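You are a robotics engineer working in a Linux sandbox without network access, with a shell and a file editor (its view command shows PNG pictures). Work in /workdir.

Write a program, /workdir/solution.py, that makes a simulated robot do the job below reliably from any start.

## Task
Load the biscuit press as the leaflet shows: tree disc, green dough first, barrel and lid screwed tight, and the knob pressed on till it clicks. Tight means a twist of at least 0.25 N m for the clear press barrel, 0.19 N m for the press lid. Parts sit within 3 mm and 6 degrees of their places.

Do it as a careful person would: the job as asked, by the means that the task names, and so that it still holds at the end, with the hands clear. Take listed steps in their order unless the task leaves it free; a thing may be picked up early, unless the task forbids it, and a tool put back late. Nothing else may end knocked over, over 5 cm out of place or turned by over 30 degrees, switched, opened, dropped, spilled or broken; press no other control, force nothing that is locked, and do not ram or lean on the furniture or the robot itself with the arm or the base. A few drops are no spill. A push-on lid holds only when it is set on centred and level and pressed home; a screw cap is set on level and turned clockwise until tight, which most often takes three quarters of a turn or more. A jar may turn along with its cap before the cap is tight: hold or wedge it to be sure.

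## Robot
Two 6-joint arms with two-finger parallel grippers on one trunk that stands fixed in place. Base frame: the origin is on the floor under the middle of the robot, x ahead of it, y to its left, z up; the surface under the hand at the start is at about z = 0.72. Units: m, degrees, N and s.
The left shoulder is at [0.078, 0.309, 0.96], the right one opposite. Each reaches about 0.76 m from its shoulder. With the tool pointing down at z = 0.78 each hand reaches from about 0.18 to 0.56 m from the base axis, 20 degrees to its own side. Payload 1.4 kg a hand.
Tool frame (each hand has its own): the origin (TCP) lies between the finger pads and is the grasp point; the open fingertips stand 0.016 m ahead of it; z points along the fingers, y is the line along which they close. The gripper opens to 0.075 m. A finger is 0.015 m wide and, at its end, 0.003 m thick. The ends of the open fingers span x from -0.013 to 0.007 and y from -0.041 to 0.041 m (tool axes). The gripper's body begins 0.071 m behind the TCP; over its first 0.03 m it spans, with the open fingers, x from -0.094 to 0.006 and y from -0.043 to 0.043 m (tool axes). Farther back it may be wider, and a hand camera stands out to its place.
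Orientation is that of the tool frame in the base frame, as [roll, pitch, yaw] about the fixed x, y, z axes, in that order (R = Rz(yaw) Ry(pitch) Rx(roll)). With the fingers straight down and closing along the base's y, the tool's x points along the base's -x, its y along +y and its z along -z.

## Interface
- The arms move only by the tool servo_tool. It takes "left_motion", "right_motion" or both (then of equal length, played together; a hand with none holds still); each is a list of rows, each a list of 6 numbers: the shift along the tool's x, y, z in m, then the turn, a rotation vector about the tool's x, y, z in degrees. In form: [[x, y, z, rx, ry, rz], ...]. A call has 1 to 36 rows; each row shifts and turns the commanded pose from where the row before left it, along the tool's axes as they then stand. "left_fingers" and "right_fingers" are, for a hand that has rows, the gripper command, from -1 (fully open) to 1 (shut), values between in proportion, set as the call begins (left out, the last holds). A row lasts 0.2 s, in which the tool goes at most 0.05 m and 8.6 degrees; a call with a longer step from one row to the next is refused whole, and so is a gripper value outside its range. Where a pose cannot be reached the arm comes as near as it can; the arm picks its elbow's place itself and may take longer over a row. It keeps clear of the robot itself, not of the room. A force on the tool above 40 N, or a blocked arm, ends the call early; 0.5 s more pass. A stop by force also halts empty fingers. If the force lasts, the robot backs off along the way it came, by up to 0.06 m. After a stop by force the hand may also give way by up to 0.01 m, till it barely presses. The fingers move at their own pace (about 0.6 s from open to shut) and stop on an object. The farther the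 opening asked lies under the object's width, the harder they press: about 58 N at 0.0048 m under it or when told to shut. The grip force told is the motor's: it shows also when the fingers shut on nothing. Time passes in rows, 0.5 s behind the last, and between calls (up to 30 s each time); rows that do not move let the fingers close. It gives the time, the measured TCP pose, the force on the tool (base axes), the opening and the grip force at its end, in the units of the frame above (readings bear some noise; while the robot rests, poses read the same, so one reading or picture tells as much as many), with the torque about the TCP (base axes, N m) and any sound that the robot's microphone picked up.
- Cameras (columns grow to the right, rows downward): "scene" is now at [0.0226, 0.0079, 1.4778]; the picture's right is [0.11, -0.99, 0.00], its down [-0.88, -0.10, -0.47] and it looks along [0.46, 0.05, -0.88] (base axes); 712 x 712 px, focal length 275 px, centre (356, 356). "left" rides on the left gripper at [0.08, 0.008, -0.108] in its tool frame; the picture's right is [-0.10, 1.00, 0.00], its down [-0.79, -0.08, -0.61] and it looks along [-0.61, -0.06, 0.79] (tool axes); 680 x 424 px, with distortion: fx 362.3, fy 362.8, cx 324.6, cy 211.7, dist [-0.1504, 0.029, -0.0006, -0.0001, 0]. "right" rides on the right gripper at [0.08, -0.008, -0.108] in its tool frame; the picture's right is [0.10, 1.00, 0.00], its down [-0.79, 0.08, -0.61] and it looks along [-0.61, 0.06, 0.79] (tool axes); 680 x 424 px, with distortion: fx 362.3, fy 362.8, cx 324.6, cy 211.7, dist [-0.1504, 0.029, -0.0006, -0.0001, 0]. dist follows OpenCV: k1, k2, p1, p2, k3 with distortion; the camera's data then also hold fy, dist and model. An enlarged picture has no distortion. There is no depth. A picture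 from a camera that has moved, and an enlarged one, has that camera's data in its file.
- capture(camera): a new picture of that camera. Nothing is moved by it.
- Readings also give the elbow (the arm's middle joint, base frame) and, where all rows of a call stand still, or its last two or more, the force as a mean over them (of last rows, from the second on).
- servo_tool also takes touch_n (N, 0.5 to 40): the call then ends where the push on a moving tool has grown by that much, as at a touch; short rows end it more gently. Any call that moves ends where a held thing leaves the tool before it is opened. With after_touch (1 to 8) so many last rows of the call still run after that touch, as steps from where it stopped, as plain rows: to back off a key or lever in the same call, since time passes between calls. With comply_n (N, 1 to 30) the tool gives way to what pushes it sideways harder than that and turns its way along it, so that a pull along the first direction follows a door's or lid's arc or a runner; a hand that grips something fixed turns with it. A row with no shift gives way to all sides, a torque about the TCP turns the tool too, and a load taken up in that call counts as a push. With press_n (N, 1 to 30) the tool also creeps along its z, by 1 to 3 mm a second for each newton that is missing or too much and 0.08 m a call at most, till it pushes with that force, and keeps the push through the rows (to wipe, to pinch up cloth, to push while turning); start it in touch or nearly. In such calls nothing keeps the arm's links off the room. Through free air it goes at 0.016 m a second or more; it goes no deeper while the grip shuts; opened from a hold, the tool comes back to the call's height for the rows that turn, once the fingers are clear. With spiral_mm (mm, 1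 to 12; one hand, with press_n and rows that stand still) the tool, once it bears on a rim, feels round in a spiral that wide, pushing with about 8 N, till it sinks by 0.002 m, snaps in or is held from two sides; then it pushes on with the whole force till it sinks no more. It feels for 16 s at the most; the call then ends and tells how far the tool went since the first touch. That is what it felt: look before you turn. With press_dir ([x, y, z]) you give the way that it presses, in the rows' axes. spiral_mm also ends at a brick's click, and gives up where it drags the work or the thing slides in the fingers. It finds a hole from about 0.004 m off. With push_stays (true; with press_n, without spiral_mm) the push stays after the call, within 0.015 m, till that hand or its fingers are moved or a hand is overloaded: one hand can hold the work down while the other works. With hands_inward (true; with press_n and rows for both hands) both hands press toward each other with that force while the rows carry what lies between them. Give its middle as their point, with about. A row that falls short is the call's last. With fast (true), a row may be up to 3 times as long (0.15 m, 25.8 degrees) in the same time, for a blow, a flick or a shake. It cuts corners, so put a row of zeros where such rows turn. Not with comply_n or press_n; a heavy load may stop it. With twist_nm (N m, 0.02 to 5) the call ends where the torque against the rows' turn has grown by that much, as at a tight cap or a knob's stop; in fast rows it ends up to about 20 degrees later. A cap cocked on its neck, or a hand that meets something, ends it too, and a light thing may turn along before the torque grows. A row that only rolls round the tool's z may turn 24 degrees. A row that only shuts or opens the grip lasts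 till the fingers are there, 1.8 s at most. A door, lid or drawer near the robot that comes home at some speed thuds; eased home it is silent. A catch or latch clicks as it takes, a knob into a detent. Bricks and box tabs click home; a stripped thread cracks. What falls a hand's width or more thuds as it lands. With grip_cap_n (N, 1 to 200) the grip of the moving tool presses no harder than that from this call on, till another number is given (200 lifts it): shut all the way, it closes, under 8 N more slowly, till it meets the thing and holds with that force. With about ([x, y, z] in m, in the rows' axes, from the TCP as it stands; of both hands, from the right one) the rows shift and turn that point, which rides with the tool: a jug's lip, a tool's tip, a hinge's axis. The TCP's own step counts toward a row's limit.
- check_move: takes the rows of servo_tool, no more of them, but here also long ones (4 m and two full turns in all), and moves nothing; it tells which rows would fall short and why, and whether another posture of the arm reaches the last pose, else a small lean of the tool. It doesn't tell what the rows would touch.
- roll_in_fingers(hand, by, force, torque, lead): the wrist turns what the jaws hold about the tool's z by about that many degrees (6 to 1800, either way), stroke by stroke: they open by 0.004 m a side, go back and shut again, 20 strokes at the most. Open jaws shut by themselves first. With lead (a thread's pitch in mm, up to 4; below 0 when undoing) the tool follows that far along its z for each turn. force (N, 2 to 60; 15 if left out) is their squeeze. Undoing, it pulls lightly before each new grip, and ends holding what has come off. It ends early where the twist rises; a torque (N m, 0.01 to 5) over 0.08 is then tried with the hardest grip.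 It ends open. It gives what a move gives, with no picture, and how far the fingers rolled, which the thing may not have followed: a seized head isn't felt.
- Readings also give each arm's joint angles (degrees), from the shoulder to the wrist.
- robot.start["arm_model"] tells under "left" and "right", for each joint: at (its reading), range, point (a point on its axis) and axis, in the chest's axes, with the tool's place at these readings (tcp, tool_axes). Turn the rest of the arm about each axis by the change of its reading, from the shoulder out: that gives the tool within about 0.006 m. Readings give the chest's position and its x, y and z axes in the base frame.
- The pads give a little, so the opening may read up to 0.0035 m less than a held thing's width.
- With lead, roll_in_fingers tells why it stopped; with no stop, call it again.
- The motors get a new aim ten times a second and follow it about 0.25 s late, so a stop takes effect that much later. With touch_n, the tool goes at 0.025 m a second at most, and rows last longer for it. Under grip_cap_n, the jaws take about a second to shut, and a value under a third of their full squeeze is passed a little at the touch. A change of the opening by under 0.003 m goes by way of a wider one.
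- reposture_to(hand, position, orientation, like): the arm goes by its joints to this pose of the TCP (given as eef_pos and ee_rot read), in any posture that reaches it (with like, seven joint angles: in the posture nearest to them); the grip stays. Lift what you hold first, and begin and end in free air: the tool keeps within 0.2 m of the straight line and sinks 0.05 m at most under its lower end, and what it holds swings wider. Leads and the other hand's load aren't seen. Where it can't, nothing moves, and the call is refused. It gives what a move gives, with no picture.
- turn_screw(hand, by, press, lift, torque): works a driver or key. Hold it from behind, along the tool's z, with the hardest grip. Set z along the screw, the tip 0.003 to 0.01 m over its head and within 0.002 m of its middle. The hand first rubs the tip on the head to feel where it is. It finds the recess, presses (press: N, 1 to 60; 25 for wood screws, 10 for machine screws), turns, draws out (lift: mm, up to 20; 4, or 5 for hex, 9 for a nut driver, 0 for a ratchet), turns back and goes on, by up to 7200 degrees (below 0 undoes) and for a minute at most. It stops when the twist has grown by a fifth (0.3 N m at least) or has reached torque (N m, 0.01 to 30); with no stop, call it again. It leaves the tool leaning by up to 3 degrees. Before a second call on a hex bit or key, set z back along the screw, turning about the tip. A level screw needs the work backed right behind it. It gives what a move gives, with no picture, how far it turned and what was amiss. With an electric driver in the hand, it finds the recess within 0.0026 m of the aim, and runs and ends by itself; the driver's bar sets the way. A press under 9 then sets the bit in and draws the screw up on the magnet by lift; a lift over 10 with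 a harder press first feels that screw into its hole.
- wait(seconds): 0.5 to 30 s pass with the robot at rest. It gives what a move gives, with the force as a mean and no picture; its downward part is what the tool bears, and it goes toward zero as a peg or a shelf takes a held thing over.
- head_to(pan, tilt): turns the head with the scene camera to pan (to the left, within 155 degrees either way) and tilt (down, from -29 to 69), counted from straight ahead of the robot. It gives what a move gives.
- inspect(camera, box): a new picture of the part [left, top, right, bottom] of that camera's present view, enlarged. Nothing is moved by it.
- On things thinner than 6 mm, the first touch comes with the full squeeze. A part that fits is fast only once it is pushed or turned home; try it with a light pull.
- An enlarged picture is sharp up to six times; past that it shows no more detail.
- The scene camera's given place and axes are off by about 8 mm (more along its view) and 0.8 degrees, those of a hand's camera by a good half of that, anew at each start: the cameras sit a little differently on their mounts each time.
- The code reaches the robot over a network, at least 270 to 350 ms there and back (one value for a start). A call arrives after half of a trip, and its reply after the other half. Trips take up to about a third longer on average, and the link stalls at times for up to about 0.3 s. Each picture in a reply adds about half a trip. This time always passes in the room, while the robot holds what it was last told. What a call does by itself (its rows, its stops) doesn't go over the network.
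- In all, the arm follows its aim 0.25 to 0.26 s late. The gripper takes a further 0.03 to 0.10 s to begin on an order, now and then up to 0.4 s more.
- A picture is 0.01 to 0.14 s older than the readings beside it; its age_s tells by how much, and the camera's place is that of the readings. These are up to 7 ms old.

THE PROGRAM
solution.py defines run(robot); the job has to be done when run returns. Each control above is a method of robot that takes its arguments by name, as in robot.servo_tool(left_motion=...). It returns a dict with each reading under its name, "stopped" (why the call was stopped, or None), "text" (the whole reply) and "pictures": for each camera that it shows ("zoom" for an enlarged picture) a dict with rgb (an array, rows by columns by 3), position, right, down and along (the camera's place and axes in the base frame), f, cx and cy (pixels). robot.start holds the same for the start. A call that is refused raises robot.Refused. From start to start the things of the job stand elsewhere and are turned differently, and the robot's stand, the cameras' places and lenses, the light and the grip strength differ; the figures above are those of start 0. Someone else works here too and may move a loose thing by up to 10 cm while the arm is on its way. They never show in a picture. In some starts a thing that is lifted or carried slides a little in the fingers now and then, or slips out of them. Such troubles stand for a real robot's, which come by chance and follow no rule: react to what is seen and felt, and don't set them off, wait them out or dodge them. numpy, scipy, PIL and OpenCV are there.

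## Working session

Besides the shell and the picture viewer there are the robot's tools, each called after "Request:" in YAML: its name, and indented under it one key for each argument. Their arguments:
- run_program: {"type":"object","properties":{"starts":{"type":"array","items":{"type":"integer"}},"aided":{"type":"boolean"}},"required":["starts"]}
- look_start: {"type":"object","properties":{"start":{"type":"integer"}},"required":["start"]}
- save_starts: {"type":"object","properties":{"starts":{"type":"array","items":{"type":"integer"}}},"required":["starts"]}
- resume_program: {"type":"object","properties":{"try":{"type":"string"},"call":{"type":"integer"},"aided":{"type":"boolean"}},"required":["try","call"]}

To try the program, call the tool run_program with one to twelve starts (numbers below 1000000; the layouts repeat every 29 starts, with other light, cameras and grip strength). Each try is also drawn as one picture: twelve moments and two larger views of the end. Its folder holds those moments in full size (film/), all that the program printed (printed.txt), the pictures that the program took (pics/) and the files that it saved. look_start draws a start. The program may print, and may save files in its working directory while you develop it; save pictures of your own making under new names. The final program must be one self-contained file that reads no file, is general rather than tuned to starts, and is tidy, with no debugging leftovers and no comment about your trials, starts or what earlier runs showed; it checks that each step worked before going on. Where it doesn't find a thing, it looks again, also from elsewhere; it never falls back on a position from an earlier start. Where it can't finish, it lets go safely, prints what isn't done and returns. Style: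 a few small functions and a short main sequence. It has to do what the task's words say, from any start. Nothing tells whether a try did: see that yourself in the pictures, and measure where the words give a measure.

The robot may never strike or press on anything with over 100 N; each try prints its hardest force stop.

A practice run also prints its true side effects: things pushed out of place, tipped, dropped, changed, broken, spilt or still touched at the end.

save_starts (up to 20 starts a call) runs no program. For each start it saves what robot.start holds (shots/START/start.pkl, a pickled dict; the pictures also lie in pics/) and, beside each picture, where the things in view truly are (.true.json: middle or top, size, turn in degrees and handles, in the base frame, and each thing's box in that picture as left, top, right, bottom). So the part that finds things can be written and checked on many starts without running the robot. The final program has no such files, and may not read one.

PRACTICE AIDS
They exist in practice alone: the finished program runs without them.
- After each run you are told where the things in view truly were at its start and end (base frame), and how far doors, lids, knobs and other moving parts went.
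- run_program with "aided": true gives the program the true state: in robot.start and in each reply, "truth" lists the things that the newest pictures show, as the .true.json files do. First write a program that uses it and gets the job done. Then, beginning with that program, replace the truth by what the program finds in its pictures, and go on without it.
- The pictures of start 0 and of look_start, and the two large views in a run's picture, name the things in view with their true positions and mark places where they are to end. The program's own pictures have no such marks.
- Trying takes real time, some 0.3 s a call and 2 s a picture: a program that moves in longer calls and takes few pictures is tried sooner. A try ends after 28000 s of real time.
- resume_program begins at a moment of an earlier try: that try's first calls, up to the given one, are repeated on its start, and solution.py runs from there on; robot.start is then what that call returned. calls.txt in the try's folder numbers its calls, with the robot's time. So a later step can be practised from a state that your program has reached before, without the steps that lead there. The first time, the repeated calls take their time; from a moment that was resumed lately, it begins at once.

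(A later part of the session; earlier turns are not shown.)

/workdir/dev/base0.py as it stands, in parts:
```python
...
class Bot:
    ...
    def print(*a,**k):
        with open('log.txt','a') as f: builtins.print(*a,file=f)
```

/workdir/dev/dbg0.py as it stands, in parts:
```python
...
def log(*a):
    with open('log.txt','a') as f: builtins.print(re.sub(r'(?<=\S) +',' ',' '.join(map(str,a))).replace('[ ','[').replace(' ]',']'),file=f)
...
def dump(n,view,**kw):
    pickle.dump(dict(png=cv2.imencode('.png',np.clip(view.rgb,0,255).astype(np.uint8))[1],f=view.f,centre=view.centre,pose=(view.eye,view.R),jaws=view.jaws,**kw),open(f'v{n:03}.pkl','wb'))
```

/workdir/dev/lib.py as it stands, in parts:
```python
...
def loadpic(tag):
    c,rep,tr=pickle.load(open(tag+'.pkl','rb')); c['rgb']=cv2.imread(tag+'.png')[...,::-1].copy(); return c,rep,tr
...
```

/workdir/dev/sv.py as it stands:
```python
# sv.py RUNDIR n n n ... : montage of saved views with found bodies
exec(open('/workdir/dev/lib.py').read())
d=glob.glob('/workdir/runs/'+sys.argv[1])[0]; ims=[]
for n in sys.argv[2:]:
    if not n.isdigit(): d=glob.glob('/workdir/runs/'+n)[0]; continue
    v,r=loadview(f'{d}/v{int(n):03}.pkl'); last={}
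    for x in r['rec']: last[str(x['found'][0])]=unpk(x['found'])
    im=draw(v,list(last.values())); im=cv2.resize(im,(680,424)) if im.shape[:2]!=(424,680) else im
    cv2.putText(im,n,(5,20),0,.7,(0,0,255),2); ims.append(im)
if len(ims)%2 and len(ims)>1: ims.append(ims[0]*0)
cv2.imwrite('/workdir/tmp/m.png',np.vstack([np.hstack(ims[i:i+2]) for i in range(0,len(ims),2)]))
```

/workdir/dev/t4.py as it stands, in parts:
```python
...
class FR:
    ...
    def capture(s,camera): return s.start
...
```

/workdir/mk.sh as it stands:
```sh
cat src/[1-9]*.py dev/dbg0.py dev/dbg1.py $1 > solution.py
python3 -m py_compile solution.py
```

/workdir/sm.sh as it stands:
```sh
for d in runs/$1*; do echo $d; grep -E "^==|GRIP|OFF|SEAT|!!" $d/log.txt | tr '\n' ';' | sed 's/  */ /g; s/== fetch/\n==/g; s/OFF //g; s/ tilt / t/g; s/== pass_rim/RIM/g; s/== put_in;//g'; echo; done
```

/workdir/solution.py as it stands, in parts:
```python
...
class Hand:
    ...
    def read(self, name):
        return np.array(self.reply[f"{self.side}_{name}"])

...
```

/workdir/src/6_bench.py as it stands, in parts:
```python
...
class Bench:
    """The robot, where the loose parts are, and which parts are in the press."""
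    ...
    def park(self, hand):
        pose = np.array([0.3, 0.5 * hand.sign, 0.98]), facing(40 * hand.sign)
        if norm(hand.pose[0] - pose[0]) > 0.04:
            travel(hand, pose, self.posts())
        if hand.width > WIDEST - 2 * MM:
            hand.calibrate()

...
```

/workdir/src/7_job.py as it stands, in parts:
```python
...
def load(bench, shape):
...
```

```bash
cd /workdir; sh sm.sh 029; awk '/== tighten/{f=1} f' runs/029_start14/log.txt | cut -c1-200 | sed 's/|tree.*|barrel/|barrel/' | head -120
```

```text
runs/029_start14
 GRIP l 45 s51;
== green dough roll; GRIP l 45 s51;== put_in ; [1.6 4.1 129.2] t0.2;RIM [115. 1.8 6.]; [0.3 -0.6 119.3] t0.1; [-2.1 2.3 104.4] t0.5; SEAT green dough roll [-0. 0. 16.5] t0.0 0.0; GRIP r 45 s54;
== cream dough roll; GRIP r 45 s48;== put_in ; [-1.3 -9.5 133.2] t1.6;RIM [115. 1.8 6.]; [-0.8 -0.3 118.6] t1.0; [-0.1 1.4 106.9] t1.0; SEAT cream dough roll [0. 0. 50.5] t0.0 0.0; GRIP r 20 s58;
== press plunger; GRIP r 20 s58;== put_in ; [-1.8 -3.8 126.1] t0.7;RIM [115. 1. 8.]; [-0.6 -0.7 117.9] t0.4; [0.1 1. 103.1] t0.6; SEAT press plunger [0.8 0.7 85.1] t0.9 0.92; GRIP r 15 s56;
== press lid; GRIP r 15 s56;== put_in ; [-0.7 -1.2 191.4] t0.6;RIM [167. 1.8 6.]; [-0.2 -1. 169.7] t0.3; [-0. 1. 157.1] t0.0;RIM [153. 1. 8.]; [-0.8 0.2 156.6] t0.1; [-1.3 -0.1 141.] t0.3;RIM [115. 1.5 4.]; [-0.6 -0.9 116.8] t0.3; [-0.5 -0.7 111.2] t0.2; SEAT press lid [-0.5 -0.7 111.3] t0.2 0.89;== tighten ; SEAT press lid [-0.5 -0.4 111.1] t0.0 0.84; SEAT press lid [-0.5 -0.4 109.6] t0.1 0.84; SEAT press lid [-0.6 -0.4 108.2] t0.5 0.82; SEAT press lid [-0.5 -0.4 106.6] t0.3 0.79; SEAT press lid [-0.7 0.3 106.8] t0.4 0.83; GRIP r 20 s58;
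== plunger knob; GRIP r 20 s58;== put_in ; [-2.1 -4.2 186.2] t0.2;RIM [178.5 1.2 4.]; [-1.7 -0.1 181.6] t0.2; [-0.9 0.9 182.9] t0.2; [-1.1 0.9 182.4] t0.2; [-0.7 0.7 182.4] t0.1; [-0.3 -0.4 172.] t0.2; SEAT plunger knob [0.6 1.4 162.5] t0.6 0.95;
== tighten 
#149 t462.3 r [287.1 -487.9 979.] F[2 -2 0] T[-0.01, 0.0, -0.05] w74.9 g0 
#151 t467.3 l [314.5 14.9 908.4] F[0 0 1] T[0.01, 0.0, -0.02] w74.6 g0 {'left_fingers': -1.0} 
   see@152 foot [318.4 20.1 718.5] a[0.6 -0.4] m0.61 d [-2.5 -0.2 2.8]
#154 t470.2 l [311.7 15.2 843.1] F[2 0 0] T[0.03, 0.03, -0.02] w74.6 g0 
   see@155 press [315.6 18. 719.2] a[0.3 0.1] m0.75 d [-0.5 -1.1 0.4]
   see@155 lid [315.2 17.1 830.3] a[0.3 0.1] m0.84 d [-0.5 -0.4 7.6]
   SEAT press lid [-0.5 -0.4 111.1] tilt 0.0 0.84
#157 t473.0 l [311.3 13.4 852.7] F[0 0 -2] T[-0.02, -0.03, -0.03] w74.6 g0 
#158 t474.8 l [311.5 12.8 854.] F[0 0 0] T[-0.01, -0.02, 0.01] w54.5 g56 {'left_fingers': 1.0} |tree [314, 14, 736] y-118.0 t0 |green [315, 13, 754] y-7.0 t0
#160 t477.3 l [311.9 17.8 848.2] F[0 0 26] T[-0.05, 0.08, 0.04] w54.5 g56 |tree [314, 15, 735] y-118.0 t0 |plunger [313, 14, 852] y152.0 t0
#162 t479.3 l [312.2 14.4 849.] F[-3 1 27] T[-0.27, -0.32, 0.06] w54.5 g56 |lid [313, 14, 838] y33.0 t0
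#164 t481.2 l [311.5 14. 848.8] F[-1 -2 27] T[0.11, -0.15, 0.07] w54.5 g56 |barrel [313, 14, 786] y-71.0 t0 |lid [313, 14, 837] y4.0 t0
#166 t483.4 l [310.1 13.4 848.1] F[-2 1 27] T[0.0, -0.27, 0.06] w54.5 g55 |lid [313, 14, 837] y-27.0 t0
#168 t485.3 l [307.6 14.7 846.] F[-1 -1 28] T[0.0, -0.21, 0.02] w54.5 g56 |lid [313, 14, 837] y-56.0 t0
#170 t487.3 l [306.8 16. 844.8] F[-2 -2 27] T[0.06, -0.17, 0.08] w54.5 g57 |lid [313, 14, 837] y-86.0 t0
#172 t489.3 l [306.2 17. 843.9] F[0 -1 26] T[0.08, -0.14, 0.06] w54.5 g56 |lid [313, 14, 836] y-117.0 t0
#174 t491.9 l [308.7 16.5 849.4] F[-1 0 0] T[-0.02, 0.02, 0.03] w54.5 g56 |tree [314, 15, 736] y-118.0 t0 |cream [314, 16, 788] y141.0 t0 |lid [313, 14, 837] y-117.0 t0
#175 t493.0 l [308.9 16.1 849.2] F[1 -1 0] T[0.03, 0.01, 0.01] w54.5 g56 |cream [313, 16, 788] y141.0 t0
#176 t494.2 l [309. 16.1 849.2] F[-1 1 0] T[0.02, 0.0, 0.01] w74.6 g0 {'left_fingers': -1.0} |tree [314, 15, 735] y-118.0 t0 |cream [314, 15, 788] y141.0 t0
#178 t497.9 l [307.4 12.1 856.5] F[-1 1 0] T[0.03, 0.03, 0.02] w74.6 g0 
#180 t501.7 l [313. 12.8 848.2] F[2 -2 -1] T[0.0, 0.02, -0.02] w74.6 g0 
   see@181 press [317.1 19.2 719.8] a[0.1 0.2] m0.76 d [0.7 0.9 0.6]
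   see@181 lid [316.9 18.7 829.4] a[0.1 0.2] m0.84 d [-0.5 -0.4 6.1]
   SEAT press lid [-0.5 -0.4 109.6] tilt 0.1 0.84
#182 t503.6 l [311.4 14.8 850.7] F[-1 -1 -1] T[-0.01, -0.04, 0.02] w74.6 g0 
#183 t505.3 l [311.3 15.6 850.7] F[0 -1 0] T[-0.03, 0.0, 0.0] w54.8 g56 {'left_fingers': 1.0} |foot [313, 16, 733] y96.0 t0 |tree [313, 16, 736] y-118.0 t0 |green [314, 15, 754] y-7.0 t0 |cream [313, 
#185 t507.7 l [310.9 19.3 844.9] F[1 -2 27] T[0.42, 0.37, -0.04] w54.8 g56 |barrel [313, 16, 786] y-71.0 t0 |lid [313, 16, 836] y-117.0 
#187 t509.8 l [310.9 17.2 845.6] F[-2 -1 28] T[0.47, -0.2, 0.06] w54.8 g56 |lid [313, 16, 836] y-146.0 t0
#189 t511.9 l [310.1 16.7 845.4] F[-2 -1 26] T[0.29, -0.22, 0.07] w54.8 g56 |lid [313, 16, 836] y-176.0 t0
#191 t514.0 l [308.5 16.9 844.2] F[-1 0 27] T[0.22, -0.34, 0.09] w54.8 g56 |plunger [313, 16, 852] y152.0 t0 |lid [313, 16, 836] y154.0 t0
#193 t516.0 l [306.8 17.7 842.6] F[-1 1 27] T[-0.18, -0.41, 0.08] w54.8 g56 |tree [314, 17, 735] y-118.0 t0 |lid [313, 16, 835] y124.0 t0
#195 t518.1 l [306.8 19.3 841.3] F[-2 0 27] T[-0.19, -0.55, 0.02] w54.8 g56 |green [314, 15, 754] y-8.0 t0 |lid [313, 16, 835] y94.0 t0
#197 t520.2 l [306.6 20.2 840.4] F[1 0 27] T[0.0, -0.23, 0.04] w54.8 g56 |lid [313, 16, 835] y64.0 t0
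#199 t522.6 l [308.8 19.4 845.6] F[-2 2 0] T[-0.02, 0.04, 0.08] w54.8 g56 |tree [313, 17, 736] y-118.0 t0 |plunger [312, 17, 852] y152.0 t0 |lid [312, 17, 835] y64.0 t0
#200 t523.6 l [309.2 19.2 845.6] F[0 0 0] T[0.02, 0.02, -0.03] w54.8 g56 |lid [312, 17, 835] y63.0 t0
#201 t524.9 l [309.3 19.2 845.5] F[0 0 0] T[-0.01, 0.02, 0.04] w74.6 g0 {'left_fingers': -1.0} |tree [313, 17, 735] y-118.0 t0 |cream [313, 17, 788] y141.0 t0 |plunger [313, 16, 852] y152.0 t0 |lid [3
#203 t528.5 l [309.4 14.9 852.2] F[-1 1 0] T[-0.01, 0.01, -0.01] w74.6 g0 
#205 t532.0 l [312.3 17.3 848.8] F[2 -1 0] T[0.01, 0.01, -0.02] w74.6 g0 
   see@206 press [316.5 21.5 719.7] a[0.1 0.2] m0.74 d [1.5 -1.1 -0.1]
   see@206 lid [316.2 20.9 827.9] a[0.4 0.6] m0.82 d [-0.6 -0.4 4.7]
   SEAT press lid [-0.6 -0.4 108.2] tilt 0.5 0.82
#207 t534.5 l [312.5 17.1 848.9] F[1 -2 0] T[0.04, 0.04, 0.0] w54.8 g56 {'left_fingers': 1.0} |tree [314, 17, 736] y-118.0 t0 |plunger [312, 16, 852] y152.0 t0 |lid [313, 16, 835] y64.0 t0
#209 t536.9 l [310.9 19.8 843.5] F[2 -1 27] T[0.41, 0.32, -0.1] w54.8 g56 |green [314, 15, 754] y-7.0 t0 |plunger [313, 16, 852] y152.0 t0
#211 t538.9 l [311.3 19.1 843.7] F[0 -1 27] T[0.63, 0.09, 0.09] w54.8 g56 |tree [314, 17, 736] y-118.0 t0 |lid [313, 17, 835] y35.0 t0
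#213 t540.9 l [312.3 17.8 844.] F[-2 0 28] T[0.5, -0.32, 0.08] w54.8 g55 |tree [314, 17, 735] y-118.0 t0 |green [315, 15, 754] y-8.0 t0 |cream [314, 18, 788] y141.0 t0 |lid [313, 16, 835] y5.0 t0
#215 t542.9 l [310.7 17.5 843.] F[-2 0 26] T[0.24, -0.48, 0.05] w54.8 g56 |lid [313, 16, 834] y-25.0 t0
#217 t545.0 l [308. 17.3 841.4] F[-1 0 26] T[-0.13, -0.52, 0.08] w54.8 g56 |tree [314, 17, 735] y-119.0 t0 |lid [313, 16, 834] y-55.0 t0
#219 t547.0 l [306.8 18.6 839.8] F[-1 -2 26] T[0.01, -0.37, 0.05] w54.8 g56 |lid [313, 16, 834] y-85.0 t0
#221 t549.0 l [306.1 19.6 839.1] F[0 -3 26] T[0.2, -0.1, 0.33] w54.8 g56 |foot [313, 16, 733] y95.0 t0 |green [314, 15, 754] y-8.0 t0 |cream [314, 18, 788] y140.0 t0 |plunger [313, 16, 852] y151.0 t0 
#223 t551.6 l [308.1 19.3 844.3] F[2 -1 0] T[-0.01, 0.06, 0.03] w54.8 g56 |foot [311, 18, 733] y94.0 t0 |tree [312, 18, 736] y-121.0 t0 |green [313, 16, 754] y-10.0 t0 |cream [312, 19, 788] y139.0 t0 
#224 t552.6 l [307.7 19.3 844.] F[0 0 0] T[-0.01, -0.02, 0.0] w54.8 g56 |green [313, 17, 754] y-10.0 t0 |barrel [311, 18, 786] y-73.0 t0 |lid [311, 18, 834] y-115.0 t0
#225 t554.4 l [307.7 19.4 844.] F[0 -1 0] T[-0.01, -0.03, 0.02] w74.9 g0 {'left_fingers': -1.0} |tree [312, 18, 735] y-121.0 t0 |plunger [311, 18, 852] y150.0 t0
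#227 t558.0 l [308.6 17.5 851.2] F[-3 3 0] T[-0.02, 0.0, -0.02] w74.9 g0 
#229 t561.7 l [313.4 17.1 849.1] F[2 -2 -1] T[0.02, 0.01, -0.02] w74.9 g0 
   see@230 press [315.3 23. 720.1] a[0.1 0.1] m0.76 d [0.3 1.8 0.4]
   see@230 lid [314.9 22.5 826.6] a[0.2 0.4] m0.79 d [-0.5 -0.4 3.1]
   SEAT press lid [-0.5 -0.4 106.6] tilt 0.3 0.79
#231 t563.4 l [311.7 18.3 848.3] F[2 -2 -1] T[0.0, 0.02, -0.01] w74.9 g0 
#232 t565.2 l [310.1 18.1 848.3] F[0 1 0] T[-0.03, 0.0, 0.0] w54.8 g56 {'left_fingers': 1.0} 
#234 t567.6 l [308.6 20.8 842.5] F[1 0 26] T[0.09, 0.18, -0.08] w54.8 g56 |lid [311, 18, 833] y-115.0 t0
#236 t569.6 l [310.6 20. 844.] F[-2 0 27] T[-0.01, -0.14, 0.51] w54.8 g56 |foot [312, 19, 733] y74.0 t0 |tree [313, 20, 735] y-140.0 t0 |green [313, 18, 754] y-29.0 t0 |cream [313, 20, 788] y119.0 t0 
#238 t571.6 l [307.5 22.1 844.] F[-2 3 27] T[-0.13, -0.27, 0.64] w54.8 g56 |foot [309, 23, 733] y45.0 t0 |tree [310, 23, 735] y-169.0 t0 |green [309, 21, 754] y-57.0 t0 |cream [310, 23, 788] y91.0 t0 
#240 t573.9 l [304.9 22.1 847.6] F[-2 3 0] T[0.02, 0.03, 0.03] w54.8 g56 |foot [307, 23, 733] y42.0 t0 |tree [308, 22, 736] y-172.0 t0 |green [307, 21, 754] y-61.0 t0 |cream [308, 23, 788] y87.0 t0 |p
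#241 t575.0 l [305.5 22.8 847.8] F[0 -1 0] T[0.06, 0.04, -0.01] w54.8 g56 |foot [307, 22, 733] y42.0 t0 |tree [308, 22, 736] y-173.0 t0 |plunger [307, 23, 852] y98.0 t0
#242 t576.3 l [305.8 23.2 847.8] F[0 -1 0] T[-0.03, -0.01, 0.03] w74.9 g0 {'left_fingers': -1.0} |barrel [307, 22, 786] y-127.0 t0 |lid
   see@243 press [310.4 29. 719.7] a[0.2 0.1] m0.72 d [2.3 1.4 -0.4]
   see@243 lid [309.8 28.9 826.5] a[0.6 -0.1] m0.83 d [-0.6 0.3 3.3]
   SEAT press lid [-0.7 0.3 106.8] tilt 0.4 0.83
#245 t582.9 l [307. 494.8 979.] F[2 1 0] T[0.04, 0.01, 0.04] w74.9 g0 
   GRIP r 20 s58
== fetch plunger knob
#248 t587.7 r [547.3 -174.8 795.] F[1 0 1] T[0.04, 0.04, 0.02] w68.0 g0 {'right_fingers': -0.8133333333333335} 
#249 t588.8 r [553.3 -177. 789.9] F[0 0 -1] T[0.02, 0.02, 0.0] w68.0 g0 
   see@250 plunger knob [580.9 -172.8 717.4] a[-0.5 -0.3] m0.97 d [3.5 0.1 2.1]
   GRIP r 20 s58
#252 t591.5 r [558.3 -175.2 784.7] F[-3 0 0] T[-0.02, 0.02, -0.01] w68.0 g0 
#253 t592.7 r [557.3 -176.1 777.] F[1 -1 1] T[-0.01, 0.04, -0.03] w68.0 g0 
   see@254 plunger knob [579.8 -172.2 717.3] a[-0.2 -0.1] m0.99 d [-0.9 0.4 -0.1]
#256 t595.5 r [555. -177.2 739.2] F[-2 0 1] T[-0.01, 0.0, 0.0] w68.0 g0 
#257 t596.7 r [554.1 -177.1 735.7] F[0 1 0] T[-0.02, -0.01, 0.01] w36.6 g56 {'right_fingers': 1.0} |knob [557, -172, 733] y152.0 t0
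== put_in 
#259 t601.6 r [301.3 -113.1 943.] F[3 0 0] T[0.02, 0.0, 0.03] w36.6 g56 |knob [301, -96, 940] y-176.0 t1
   see@260 plunger knob [322.7 -95.8 924.3] a[0.6 -1.1] m0.93 d [0.8 0.7 -0.6]
   see@260 foot [328.6 22.3 715.9] a[-0. -0.2] m0.70 d [-2.1 -0.2 -1.3]
#262 t605.4 r [308.4 -2.1 927.7] F[-1 -3 -1] T[0.02, 0.03, 0.0] w36.6 g56 |knob [305, 18, 923] y-175.0 t1
   see@263 plunger knob [325.3 17.7 908.1] a[-0.6 0.4] m0.96 d [0. 0. -0.1]
   see@263 press [326.6 20.2 721.9] a[-0.6 0.3] m0.51 d [-1.3 -1.3 6.3]
   OFF [-2.1 -4.2 186.2] tilt 0.2
== pass_rim [178.5 1.2 4.]
#264 t607.5 r [308.8 2.2 922.9] F[-1 -3 -1] T[0.02, 0.04, 0.04] w36.6 g56 |knob [305, 22, 917] y-175.0 t1
#265 t608.6 r [311.4 2.3 923.1] F[0 1 0] T[-0.01, 0.02, 0.0] w36.6 g56 |knob [307, 23, 917] y-176.0 t1
#266 t609.7 r [309.7 1.7 923.3] F[0 -1 -1] T[0.03, -0.07, -0.03] w36.6 g56 |knob [306, 22, 918] y-176.0 t1
#267 inspect |knob [305, 22, 918] y-176.0 t1
   see@267 plunger knob [326.6 21.5 903.8] a[-0.6 0.5] m0.92 d [-0. -0.1 0.]
   see@267 press [327. 20.1 722.2] a[-0.5 0.4] m0.51 d [0.4 -0.1 0.3]
   OFF [-1.7 -0.1 181.6] tilt 0.2
#268 t611.4 r [310.1 1.3 923.7] F[-2 -1 0] T[0.05, -0.02, 0.0] w36.6 g56 |knob [306, 22, 918] y-176.0 t1
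#269 t612.5 r [310.8 1.8 924.9] F[-1 -1 0] T[0.01, -0.01, -0.06] w36.6 g56 |knob [306, 23, 919] y-176.0 t1
   see@270 plunger knob [327.7 21.7 905.4] a[-0.4 0.4] m0.93 d [0. 0.1 -0.]
   see@270 press [327.3 19. 722.6] a[-0.6 0.4] m0.52 d [0.3 -1. 0.4]
   OFF [-0.9 0.9 182.9] tilt 0.2
#271 t614.3 r [311. 1.7 925.] F[1 1 0] T[-0.01, 0.0, -0.06] w36.6 g56 
#272 t615.3 r [309.9 1.3 924.7] F[-1 0 -1] T[0.01, 0.02, -0.02] w36.6 g56 |knob [305, 22, 919] y-175.0 t1
#273 t616.4 r [310.6 1.7 924.2] F[-3 -3 -2] T[-0.01, -0.04, -0.05] w36.6 g56 
#274 t617.4 r [311.2 1.7 924.4] F[-1 2 0] T[-0.01, 0.0, -0.01] w36.6 g56 |knob [306, 23, 919] y-175.0 t1
   see@275 plunger knob [328.1 21.6 904.9] a[-0.4 0.5] m0.95 d [-0. -0. 0.]
   see@275 press [328. 18.9 722.5] a[-0.6 0.4] m0.52 d [0.7 -0.2 -0.1]
   OFF [-1.1 0.9 182.4] tilt 0.2
#276 t619.2 r [311.5 1.5 924.3] F[1 0 -1] T[0.0, 0.02, 0.0] w36.6 g56 
#277 t620.3 r [311.6 1.5 924.5] F[-1 -1 -1] T[0.02, 0.02, 0.0] w36.6 g56 
   see@278 plunger knob [328.5 21.3 905.] a[-0.6 0.4] m0.95 d [0. -0. 0.]
   see@278 press [328.4 18.5 722.6] a[-0.6 0.3] m0.51 d [0.4 -0.4 0.1]
   OFF [-0.7 0.7 182.4] tilt 0.1
#280 t623.2 r [311.4 0.7 913.2] F[0 1 1] T[0.02, 0.04, -0.04] w36.6 g56 |knob [307, 21, 908] y-175.0 t1
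#281 inspect |plunger [307, 22, 852] y98.0 t1 |knob [307, 21, 908] y-176.0 t1
   see@281 plunger knob [328.5 20.5 893.8] a[-0.6 0.1] m0.96 d [0. 0. 0.]
   see@281 press [328. 19.3 721.8] a[-0.5 0.3] m0.49 d [-0.5 0.8 -0.8]
   OFF [-0.3 -0.4 172.] tilt 0.2
#283 t625.9 r [311.6 2.2 902.8] F[2 1 8] T[0.09, -0.11, 0.0] w36.6 g56 heard: snap |plunger [308, 23, 852] y97.0 t0 |knob [308, 23, 898] y-176.0 t0
```

View /workdir/runs/029_start14/film.png

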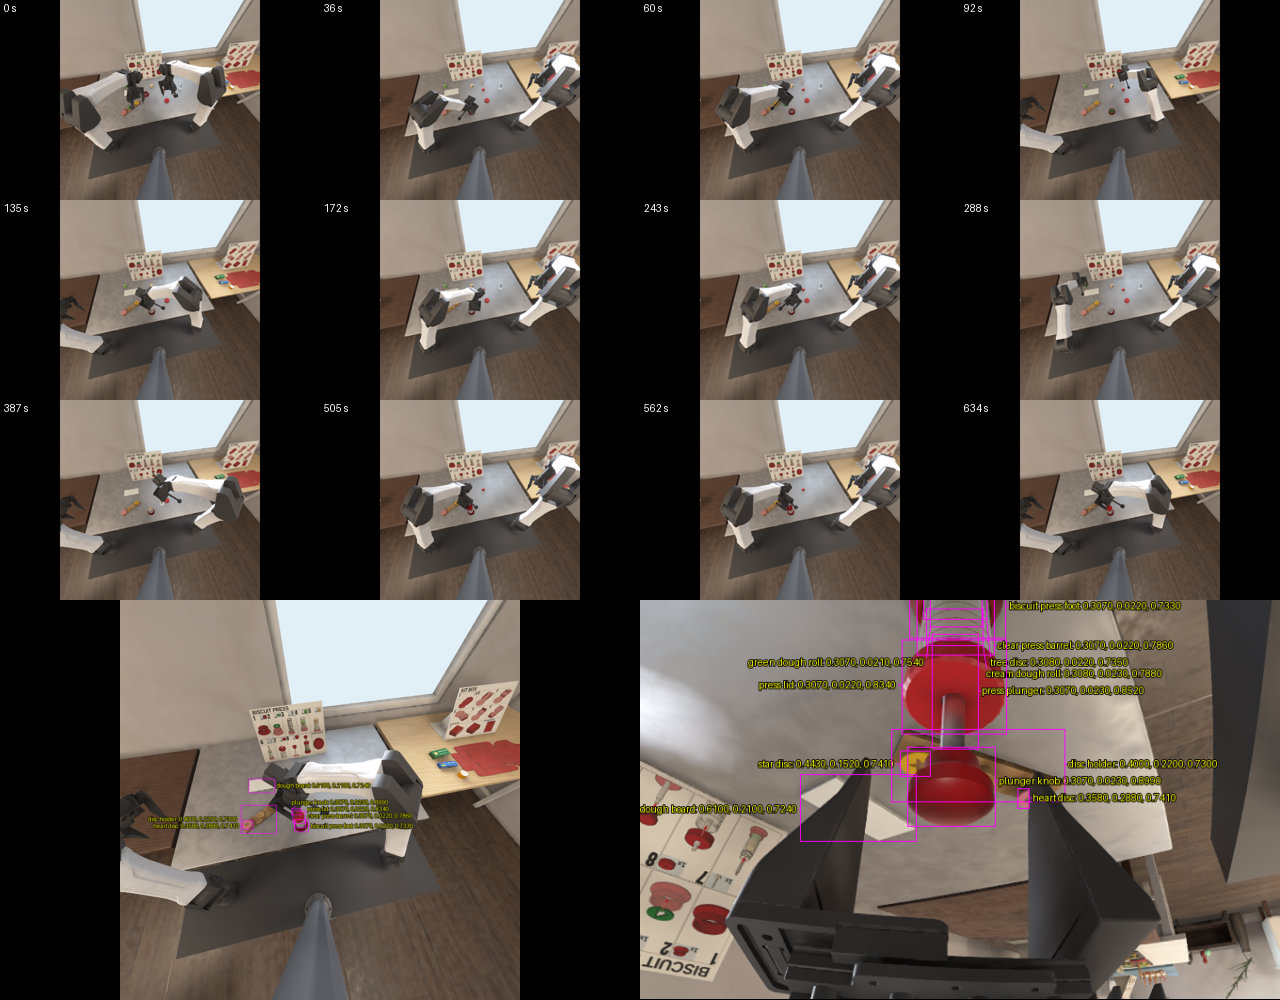

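```bash
cd /workdir; tail -12 runs/029_start14/log.txt | cut -c1-260; grep -n heard runs/02[5-9]*/log.txt | cut -c1-200 | sed 's/T\[.*\] w/w/'; python3 dev/sv.py 029_start14 $(grep -B1 "SEAT [gc]" runs/029_start14/log.txt | grep -o "see@[0-9]*" | cut -c5-) 152 243 275 281
```

```text
#281 inspect |plunger [307, 22, 852] y98.0 t1 |knob [307, 21, 908] y-176.0 t1
   see@281 plunger knob [328.5 20.5 893.8] a[-0.6 0.1] m0.96 d [0. 0. 0.]
   see@281 press [328. 19.3 721.8] a[-0.5 0.3] m0.49 d [-0.5 0.8 -0.8]
   OFF [-0.3 -0.4 172.] tilt 0.2
#283 t625.9 r [311.6 2.2 902.8] F[2 1 8] T[0.09, -0.11, 0.0] w36.6 g56 heard: snap |plunger [308, 23, 852] y97.0 t0 |knob [308, 23, 898] y-176.0 t0
#285 t627.8 r [310.5 -0.5 901.7] F[0 1 17] T[0.14, -0.2, -0.04] w36.6 g56 |plunger [307, 23, 851] y97.0 t0 |knob [307, 23, 898] y-176.0 t0
#287 t629.9 r [308.8 -3. 895.9] F[0 1 24] T[0.24, -0.27, 0.01] w36.6 g56 |cream [308, 23, 787] y87.0 t0
#289 t632.3 r [310.6 2.8 903.4] F[1 1 3] T[0.03, -0.02, -0.02] w36.6 g56 |cream [308, 23, 788] y87.0 t0 |plunger [307, 23, 852] y97.0 t0
#290 t633.6 r [310.3 2.3 903.3] F[1 -1 1] T[0.07, 0.01, 0.01] w74.6 g0 {'right_fingers': -1.0} |knob [307, 23, 899] y-176.0 t0
   see@291 press [327.1 20. 722.] a[-0.5 0.2] m0.47 d [-0.9 0.7 0.2]
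   see@291 plunger knob [328.1 23. 884.5] a[-0. -0.2] m0.95 d [0.6 1.4 -2.5]
   SEAT plunger knob [0.6 1.4 162.5] tilt 0.6 0.95
runs/028_start14/log.txt:330:#312 t396.5 r [645.2 -47.2 733.2] F[-4 -2 0] w66.7 g0 heard: thud, thud |foot [240, 454, 733] y-153.0 t0 |tree [239, 454, 735] y-7.0 t0 |green [241, 45
runs/029_start14/log.txt:36:#33 t312.5 l [306.5 20. 858.4] F[0 0 -1] w74.6 g0 {'left_fingers': -1.0} heard: thud |foot [314, 14, 733] y96.0 t0 |tree [314, 15, 735] y-118.0 t0 |gr
runs/029_start14/log.txt:298:#283 t625.9 r [311.6 2.2 902.8] F[2 1 8] w36.6 g56 heard: snap |plunger [308, 23, 852] y97.0 t0 |knob [308, 23, 898] y-176.0 t0
```

View /workdir/tmp/m.png

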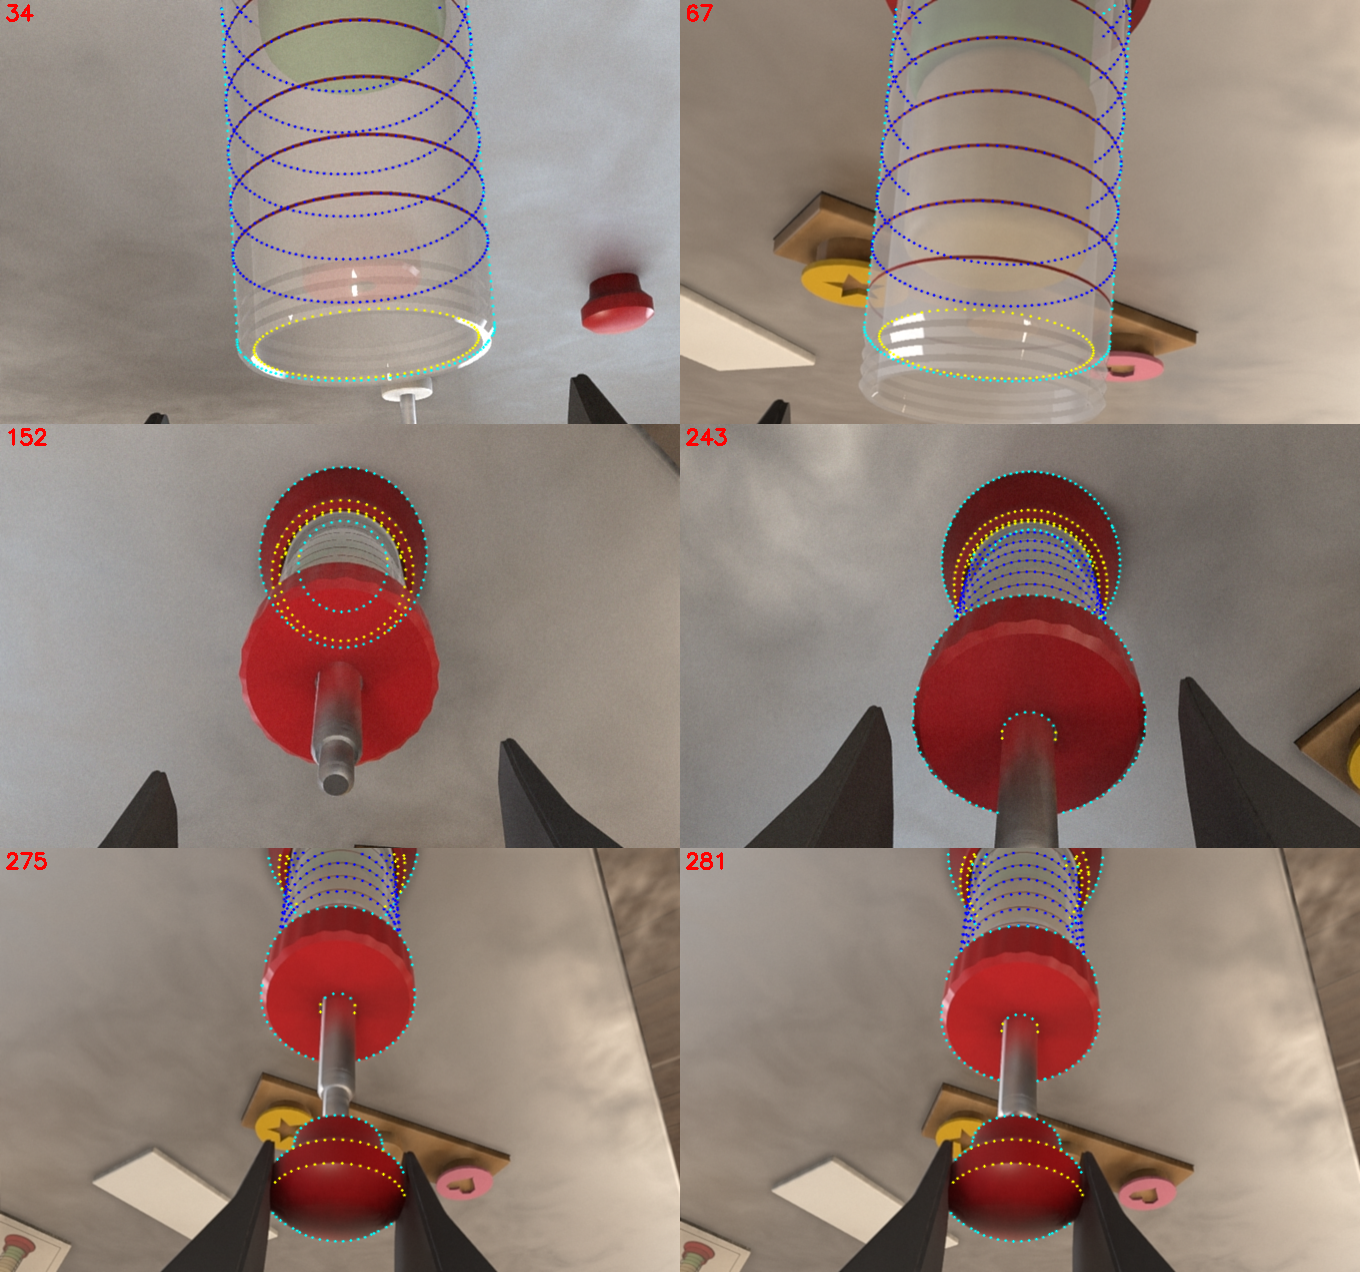

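```bash
cd /workdir; cat runs/008_start0/solution.py | tail -40; ls runs/008_start0; python3 - <<'E'
exec(open('dev/lib.py').read())
ims=[]
for k in (0,4,12):
    row=[cv2.imread(f'runs/008_start{k}/half_{i}.png') for i in (0,1)]
    print(row[0].shape); ims.append(np.hstack(row))
c,rep,tr=loadpic('runs/008_start0/half_0'); print({k:v for k,v in c.items() if k!='rgb'})
cv2.imwrite('tmp/m.png',np.vstack(ims[:2]))
E
```

```text
        if tag:
            from PIL import Image
            Image.fromarray(z['rgb']).save(tag+'.png')
            pickle.dump(({k:v for k,v in z.items() if k!='rgb'},{k:v for k,v in s.last.items() if k!='pictures'},a.get('truth')),open(tag+'.pkl','wb'))
        return z
def T(rep,n): return np.array([t for t in rep['truth'] if n in t['name']][0]['centre'])
def TT(rep,*ns):
    print('   ','; '.join(f"{n} {t['centre']} yaw {t.get('yaw')} tilt {t.get('tilt')} {t.get('foot_top_z')}" for n in ns for t in rep['truth'] if n in t['name']))
def bearing(h,p): return np.degrees(np.arctan2(p[1]-(.3 if h=='left' else -.3),p[0]-.06))
LIM=np.array([[-148,173],[-88,118],[2,175],[-88,88],[2,178],[-118,118.]])
FL=np.array([[0,0,1],[0,1,0],[-1,0,0.]])
def fk(h,q,full=False):
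    s=1 if h=='left' else -1
    R=np.eye(3); p=np.array([.06,.3*s,.96]); J=[]
    for ax,an,l in (([0,0,-s],q[0],[.02,0,0]),([0,1,0],q[1],[0,0,.264]),([0,1,0],q[2]-90,[.245,0,.06]),([0,1,0],q[3],[.074,0,0]),([0,0,s],q[4]-90,[0,0,0]),([-s,0,0],q[5],[.1663,0,-.044])):
        J.append((p,R@ax)); R=R@rv(np.array(ax)*an); p=p+R@l
    return (p,R@FL,J) if full else (p,R@FL)
def ik(h,p,R):
    s=1 if h=='left' else -1
    w=p-R@[.044,0,.1663]-[.06,.3*s,.96]; a=np.arctan2(w[1],w[0]); L=rv([0,0,-np.degrees(a)])@R@FL.T
    pitch,yaw,roll=Ro.from_matrix(L).as_euler('YZX')
    x=np.hypot(*w[:2])-.02-.074*np.cos(pitch); z=w[2]+.074*np.sin(pitch); l1,l2=.264,np.hypot(.245,.06)
    c=(x*x+z*z-l1*l1-l2*l2)/(2*l1*l2)
    if abs(c)>1: return np.full(6,np.nan)
    e=np.arccos(c); q2=np.arctan2(x,z)-np.arctan2(l2*np.sin(e),l1+l2*c); q3=e+np.arctan2(.06,.245)
    return np.degrees([-s*a,q2,q3,pitch-q2-q3+np.pi/2,s*yaw+np.pi/2,-s*roll])
def okq(q,m=4): return bool(np.all((q>LIM[:,0]+m)&(q<LIM[:,1]-m)))
def Q(rep,h): return np.delete(rep[h+'_joint angles'],2)
import builtins,os
if not os.path.exists('dev/base0.py') or 'solution' in __name__:
    def print(*a,**k):
        with open('log.txt','a') as f: builtins.print(*a,file=f)
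def run(robot):
    b=Bot(robot)
    b.go('left',[.30,.50,.98],ori(40)); b.go('right',[.30,-.50,.98],ori(-40))
    r=robot.head_to(pan=0,tilt=60); print(r['pictures'].keys(), r['head pan, tilt'])
    r=robot.capture(camera='scene'); robot.start['pictures']['scene']=r['pictures']['scene']
    pickle.dump((r['truth']),open('truth.pkl','wb'))
    for i,(x,y) in enumerate([(.45,.27),(.45,-.27)]): b.zoom('scene',[x,y,.75],.31,f'half_{i}')
    for i,(x,y) in enumerate([(x,y) for x in (.31,.61) for y in (.34,0,-.34)]): b.zoom('scene',[x,y,.75],.215,f'tile_{i}')
calls.txt
film
film.png
half_0.pkl
half_0.png
half_1.pkl
half_1.png
log.txt
pics
printed.txt
solution.py
tile_0.pkl
tile_0.png
tile_1.pkl
tile_1.png
tile_2.pkl
tile_2.png
tile_3.pkl
tile_3.png
tile_4.pkl
tile_4.png
tile_5.pkl
tile_5.png
truth.pkl
(712, 712, 3)
(712, 712, 3)
(712, 712, 3)
{'position': array([ 0.0259, -0.0001,  1.4804]), 'right': array([-0.0011, -1.    ,  0.    ]), 'down': array([-0.866,  0.001, -0.5  ]), 'along': array([ 0.5   , -0.0006, -0.866 ]), 'f': 969.0, 'cx': 669.7, 'cy': 359.5, 'age_s': 0.045}
```

View /workdir/tmp/m.png

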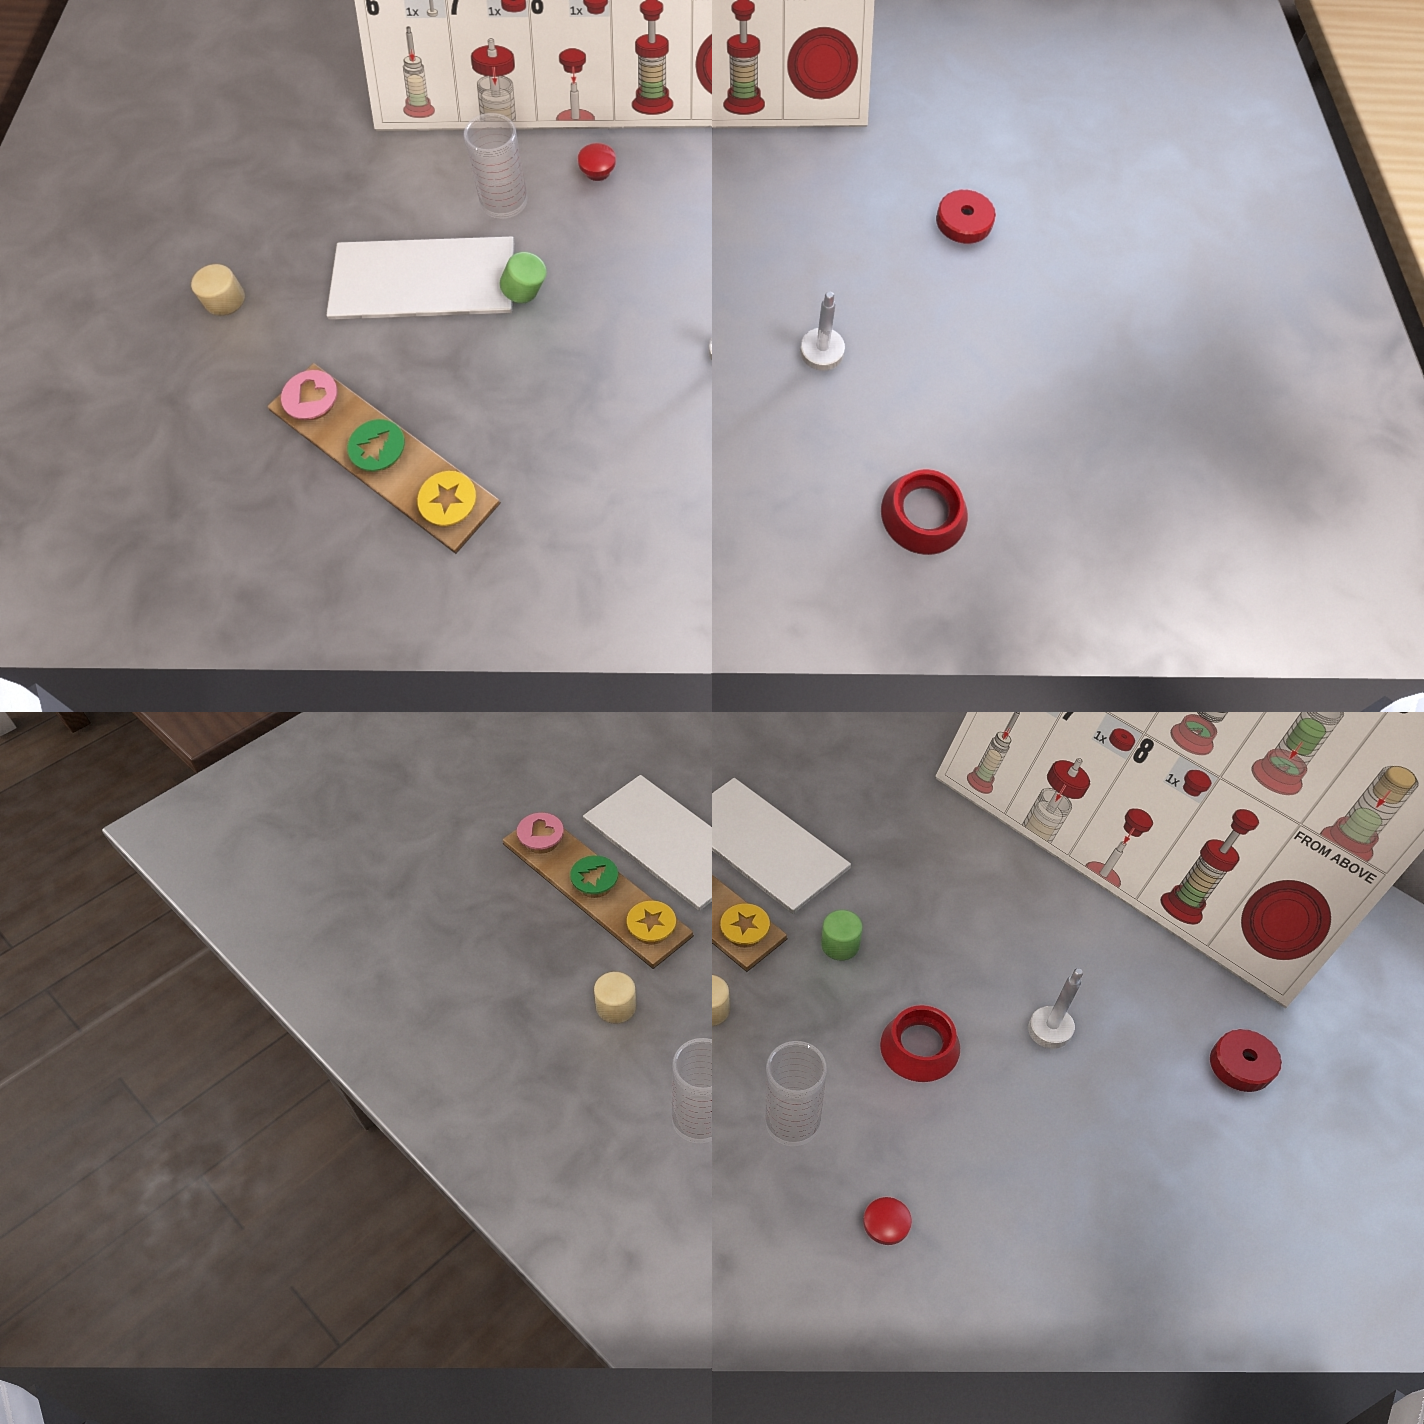

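```bash
cd /workdir; python3 - <<'E'
import pickle,numpy as np
for k in range(19):
    s=pickle.load(open(f'shots/{k}/start.pkl','rb')); c=s['pictures']['scene']; print(k,c['rgb'].shape,round(c['f']),c['cx'],c['cy'],np.round(c['position'],3),s['head pan, tilt'],np.round(s['left_eef_pos'],2),np.round(s['right_eef_pos'],2),s['chest position'])
E
cat > dev/s1.py <<'E'
def _run(robot):
    bench=Bench(robot)
    for h in bench.hands: bench.park(h)
    robot.head_to(pan=0,tilt=60)
    lens=robot.start['pictures']['scene']; side=int(0.8*lens['f']); top=int(lens['cy']-0.36*lens['f']); cx=int(lens['cx'])
    reps=[robot.inspect(camera='scene',box=[left,top,left+side,top+side]) for left in (cx-side,cx)]
    tiles=[r['pictures']['zoom'] for r in reps]
    tr=robot.capture(camera='scene')['truth']
    cv2.imwrite('pano.png',np.hstack([t['rgb'] for t in tiles])[...,::-1])
    pickle.dump(({k:v for k,v in tiles[0].items() if k!='rgb'},{k:v for k,v in tiles[1].items() if k!='rgb'},tr),open('pano.pkl','wb'))
    log([h.mount_match for h in bench.hands])
E
sh mk.sh dev/s1.py
```

```text
0 (712, 712, 3) 275 356.0 356.0 [0.023 0.008 1.478] [6.5, 62.1] [0.36 0.47 0.94] [ 0.31 -0.24  1.03] [0.0001, -0.0001, 0.9598]
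1 (712, 712, 3) 300 356.0 356.0 [0.026 0.004 1.481] [3.0, 59.8] [0.33 0.21 0.99] [ 0.27 -0.05  0.94] [-0.0001, 0.0, 0.9598]
2 (712, 712, 3) 277 356.0 356.0 [0.029 0.007 1.484] [5.3, 57.6] [0.36 0.15 0.94] [ 0.36 -0.16  0.94] [-0.0001, 0.0001, 0.9601]
3 (712, 712, 3) 330 356.0 356.0 [0.036 0.014 1.494] [9.8, 50.2] [0.29 0.16 0.98] [ 0.32 -0.1   0.98] [-0.0001, -0.0001, 0.9599]
4 (712, 712, 3) 331 356.0 356.0 [ 0.025 -0.02   1.482] [-15.4, 58.6] [0.39 0.4  0.94] [ 0.29 -0.26  1.02] [-0.0, 0.0001, 0.9599]
5 (712, 712, 3) 341 356.0 356.0 [ 0.025 -0.012  1.48 ] [-9.5, 60.1] [0.27 0.03 0.94] [ 0.32 -0.24  0.98] [0.0001, -0.0002, 0.9599]
6 (712, 712, 3) 266 356.0 356.0 [ 0.023 -0.007  1.478] [-6.1, 62.1] [0.38 0.45 0.94] [ 0.3  -0.25  0.99] [0.0, 0.0, 0.9599]
7 (712, 712, 3) 288 356.0 356.0 [ 0.03  -0.02   1.488] [-14.4, 54.3] [0.3  0.39 0.96] [ 0.27 -0.28  0.97] [-0.0, -0.0, 0.9599]
8 (712, 712, 3) 329 356.0 356.0 [0.03  0.004 1.485] [2.6, 56.8] [0.27 0.04 0.94] [ 0.32 -0.33  1.  ] [0.0, 0.0001, 0.9598]
9 (712, 712, 3) 348 356.0 356.0 [0.032 0.005 1.487] [3.6, 55.1] [0.32 0.11 0.97] [ 0.33 -0.22  0.94] [-0.0, 0.0001, 0.96]
10 (712, 712, 3) 342 356.0 356.0 [ 0.022 -0.016  1.479] [-13.1, 61.3] [0.27 0.   0.94] [ 0.3  -0.33  1.03] [-0.0001, 0.0001, 0.96]
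11 (712, 712, 3) 301 356.0 356.0 [ 0.029 -0.003  1.484] [-1.9, 57.4] [0.32 0.08 0.94] [ 0.28 -0.18  1.  ] [0.0001, 0.0001, 0.96]
12 (712, 712, 3) 319 356.0 356.0 [0.023 0.007 1.478] [5.7, 62.1] [0.3  0.15 0.96] [ 0.27 -0.06  1.01] [0.0001, 0.0002, 0.96]
13 (712, 712, 3) 273 356.0 356.0 [3.100e-02 1.000e-03 1.486e+00] [0.7, 56.0] [0.36 0.18 0.94] [ 0.35 -0.18  0.94] [-0.0, 0.0001, 0.9599]
14 (712, 712, 3) 266 356.0 356.0 [ 0.023 -0.014  1.479] [-11.2, 61.5] [0.32 0.1  0.94] [ 0.36 -0.16  0.94] [-0.0, 0.0001, 0.96]
15 (712, 712, 3) 275 356.0 356.0 [0.023 0.017 1.479] [14.0, 60.8] [0.32 0.23 0.99] [ 0.33 -0.07  0.94] [-0.0, -0.0001, 0.9599]
16 (712, 712, 3) 364 356.0 356.0 [0.02  0.027 1.48 ] [22.6, 60.6] [0.33 0.21 0.98] [ 0.27 -0.05  0.97] [-0.0001, 0.0003, 0.9599]
17 (712, 712, 3) 277 356.0 356.0 [0.025 0.005 1.48 ] [4.2, 60.4] [0.31 0.14 0.99] [ 0.35 -0.18  0.94] [0.0001, 0.0, 0.96]
18 (712, 712, 3) 338 356.0 356.0 [2.600e-02 1.000e-03 1.481e+00] [0.7, 59.5] [0.27 0.03 0.94] [ 0.32 -0.23  0.94] [0.0001, -0.0001, 0.9597]
```

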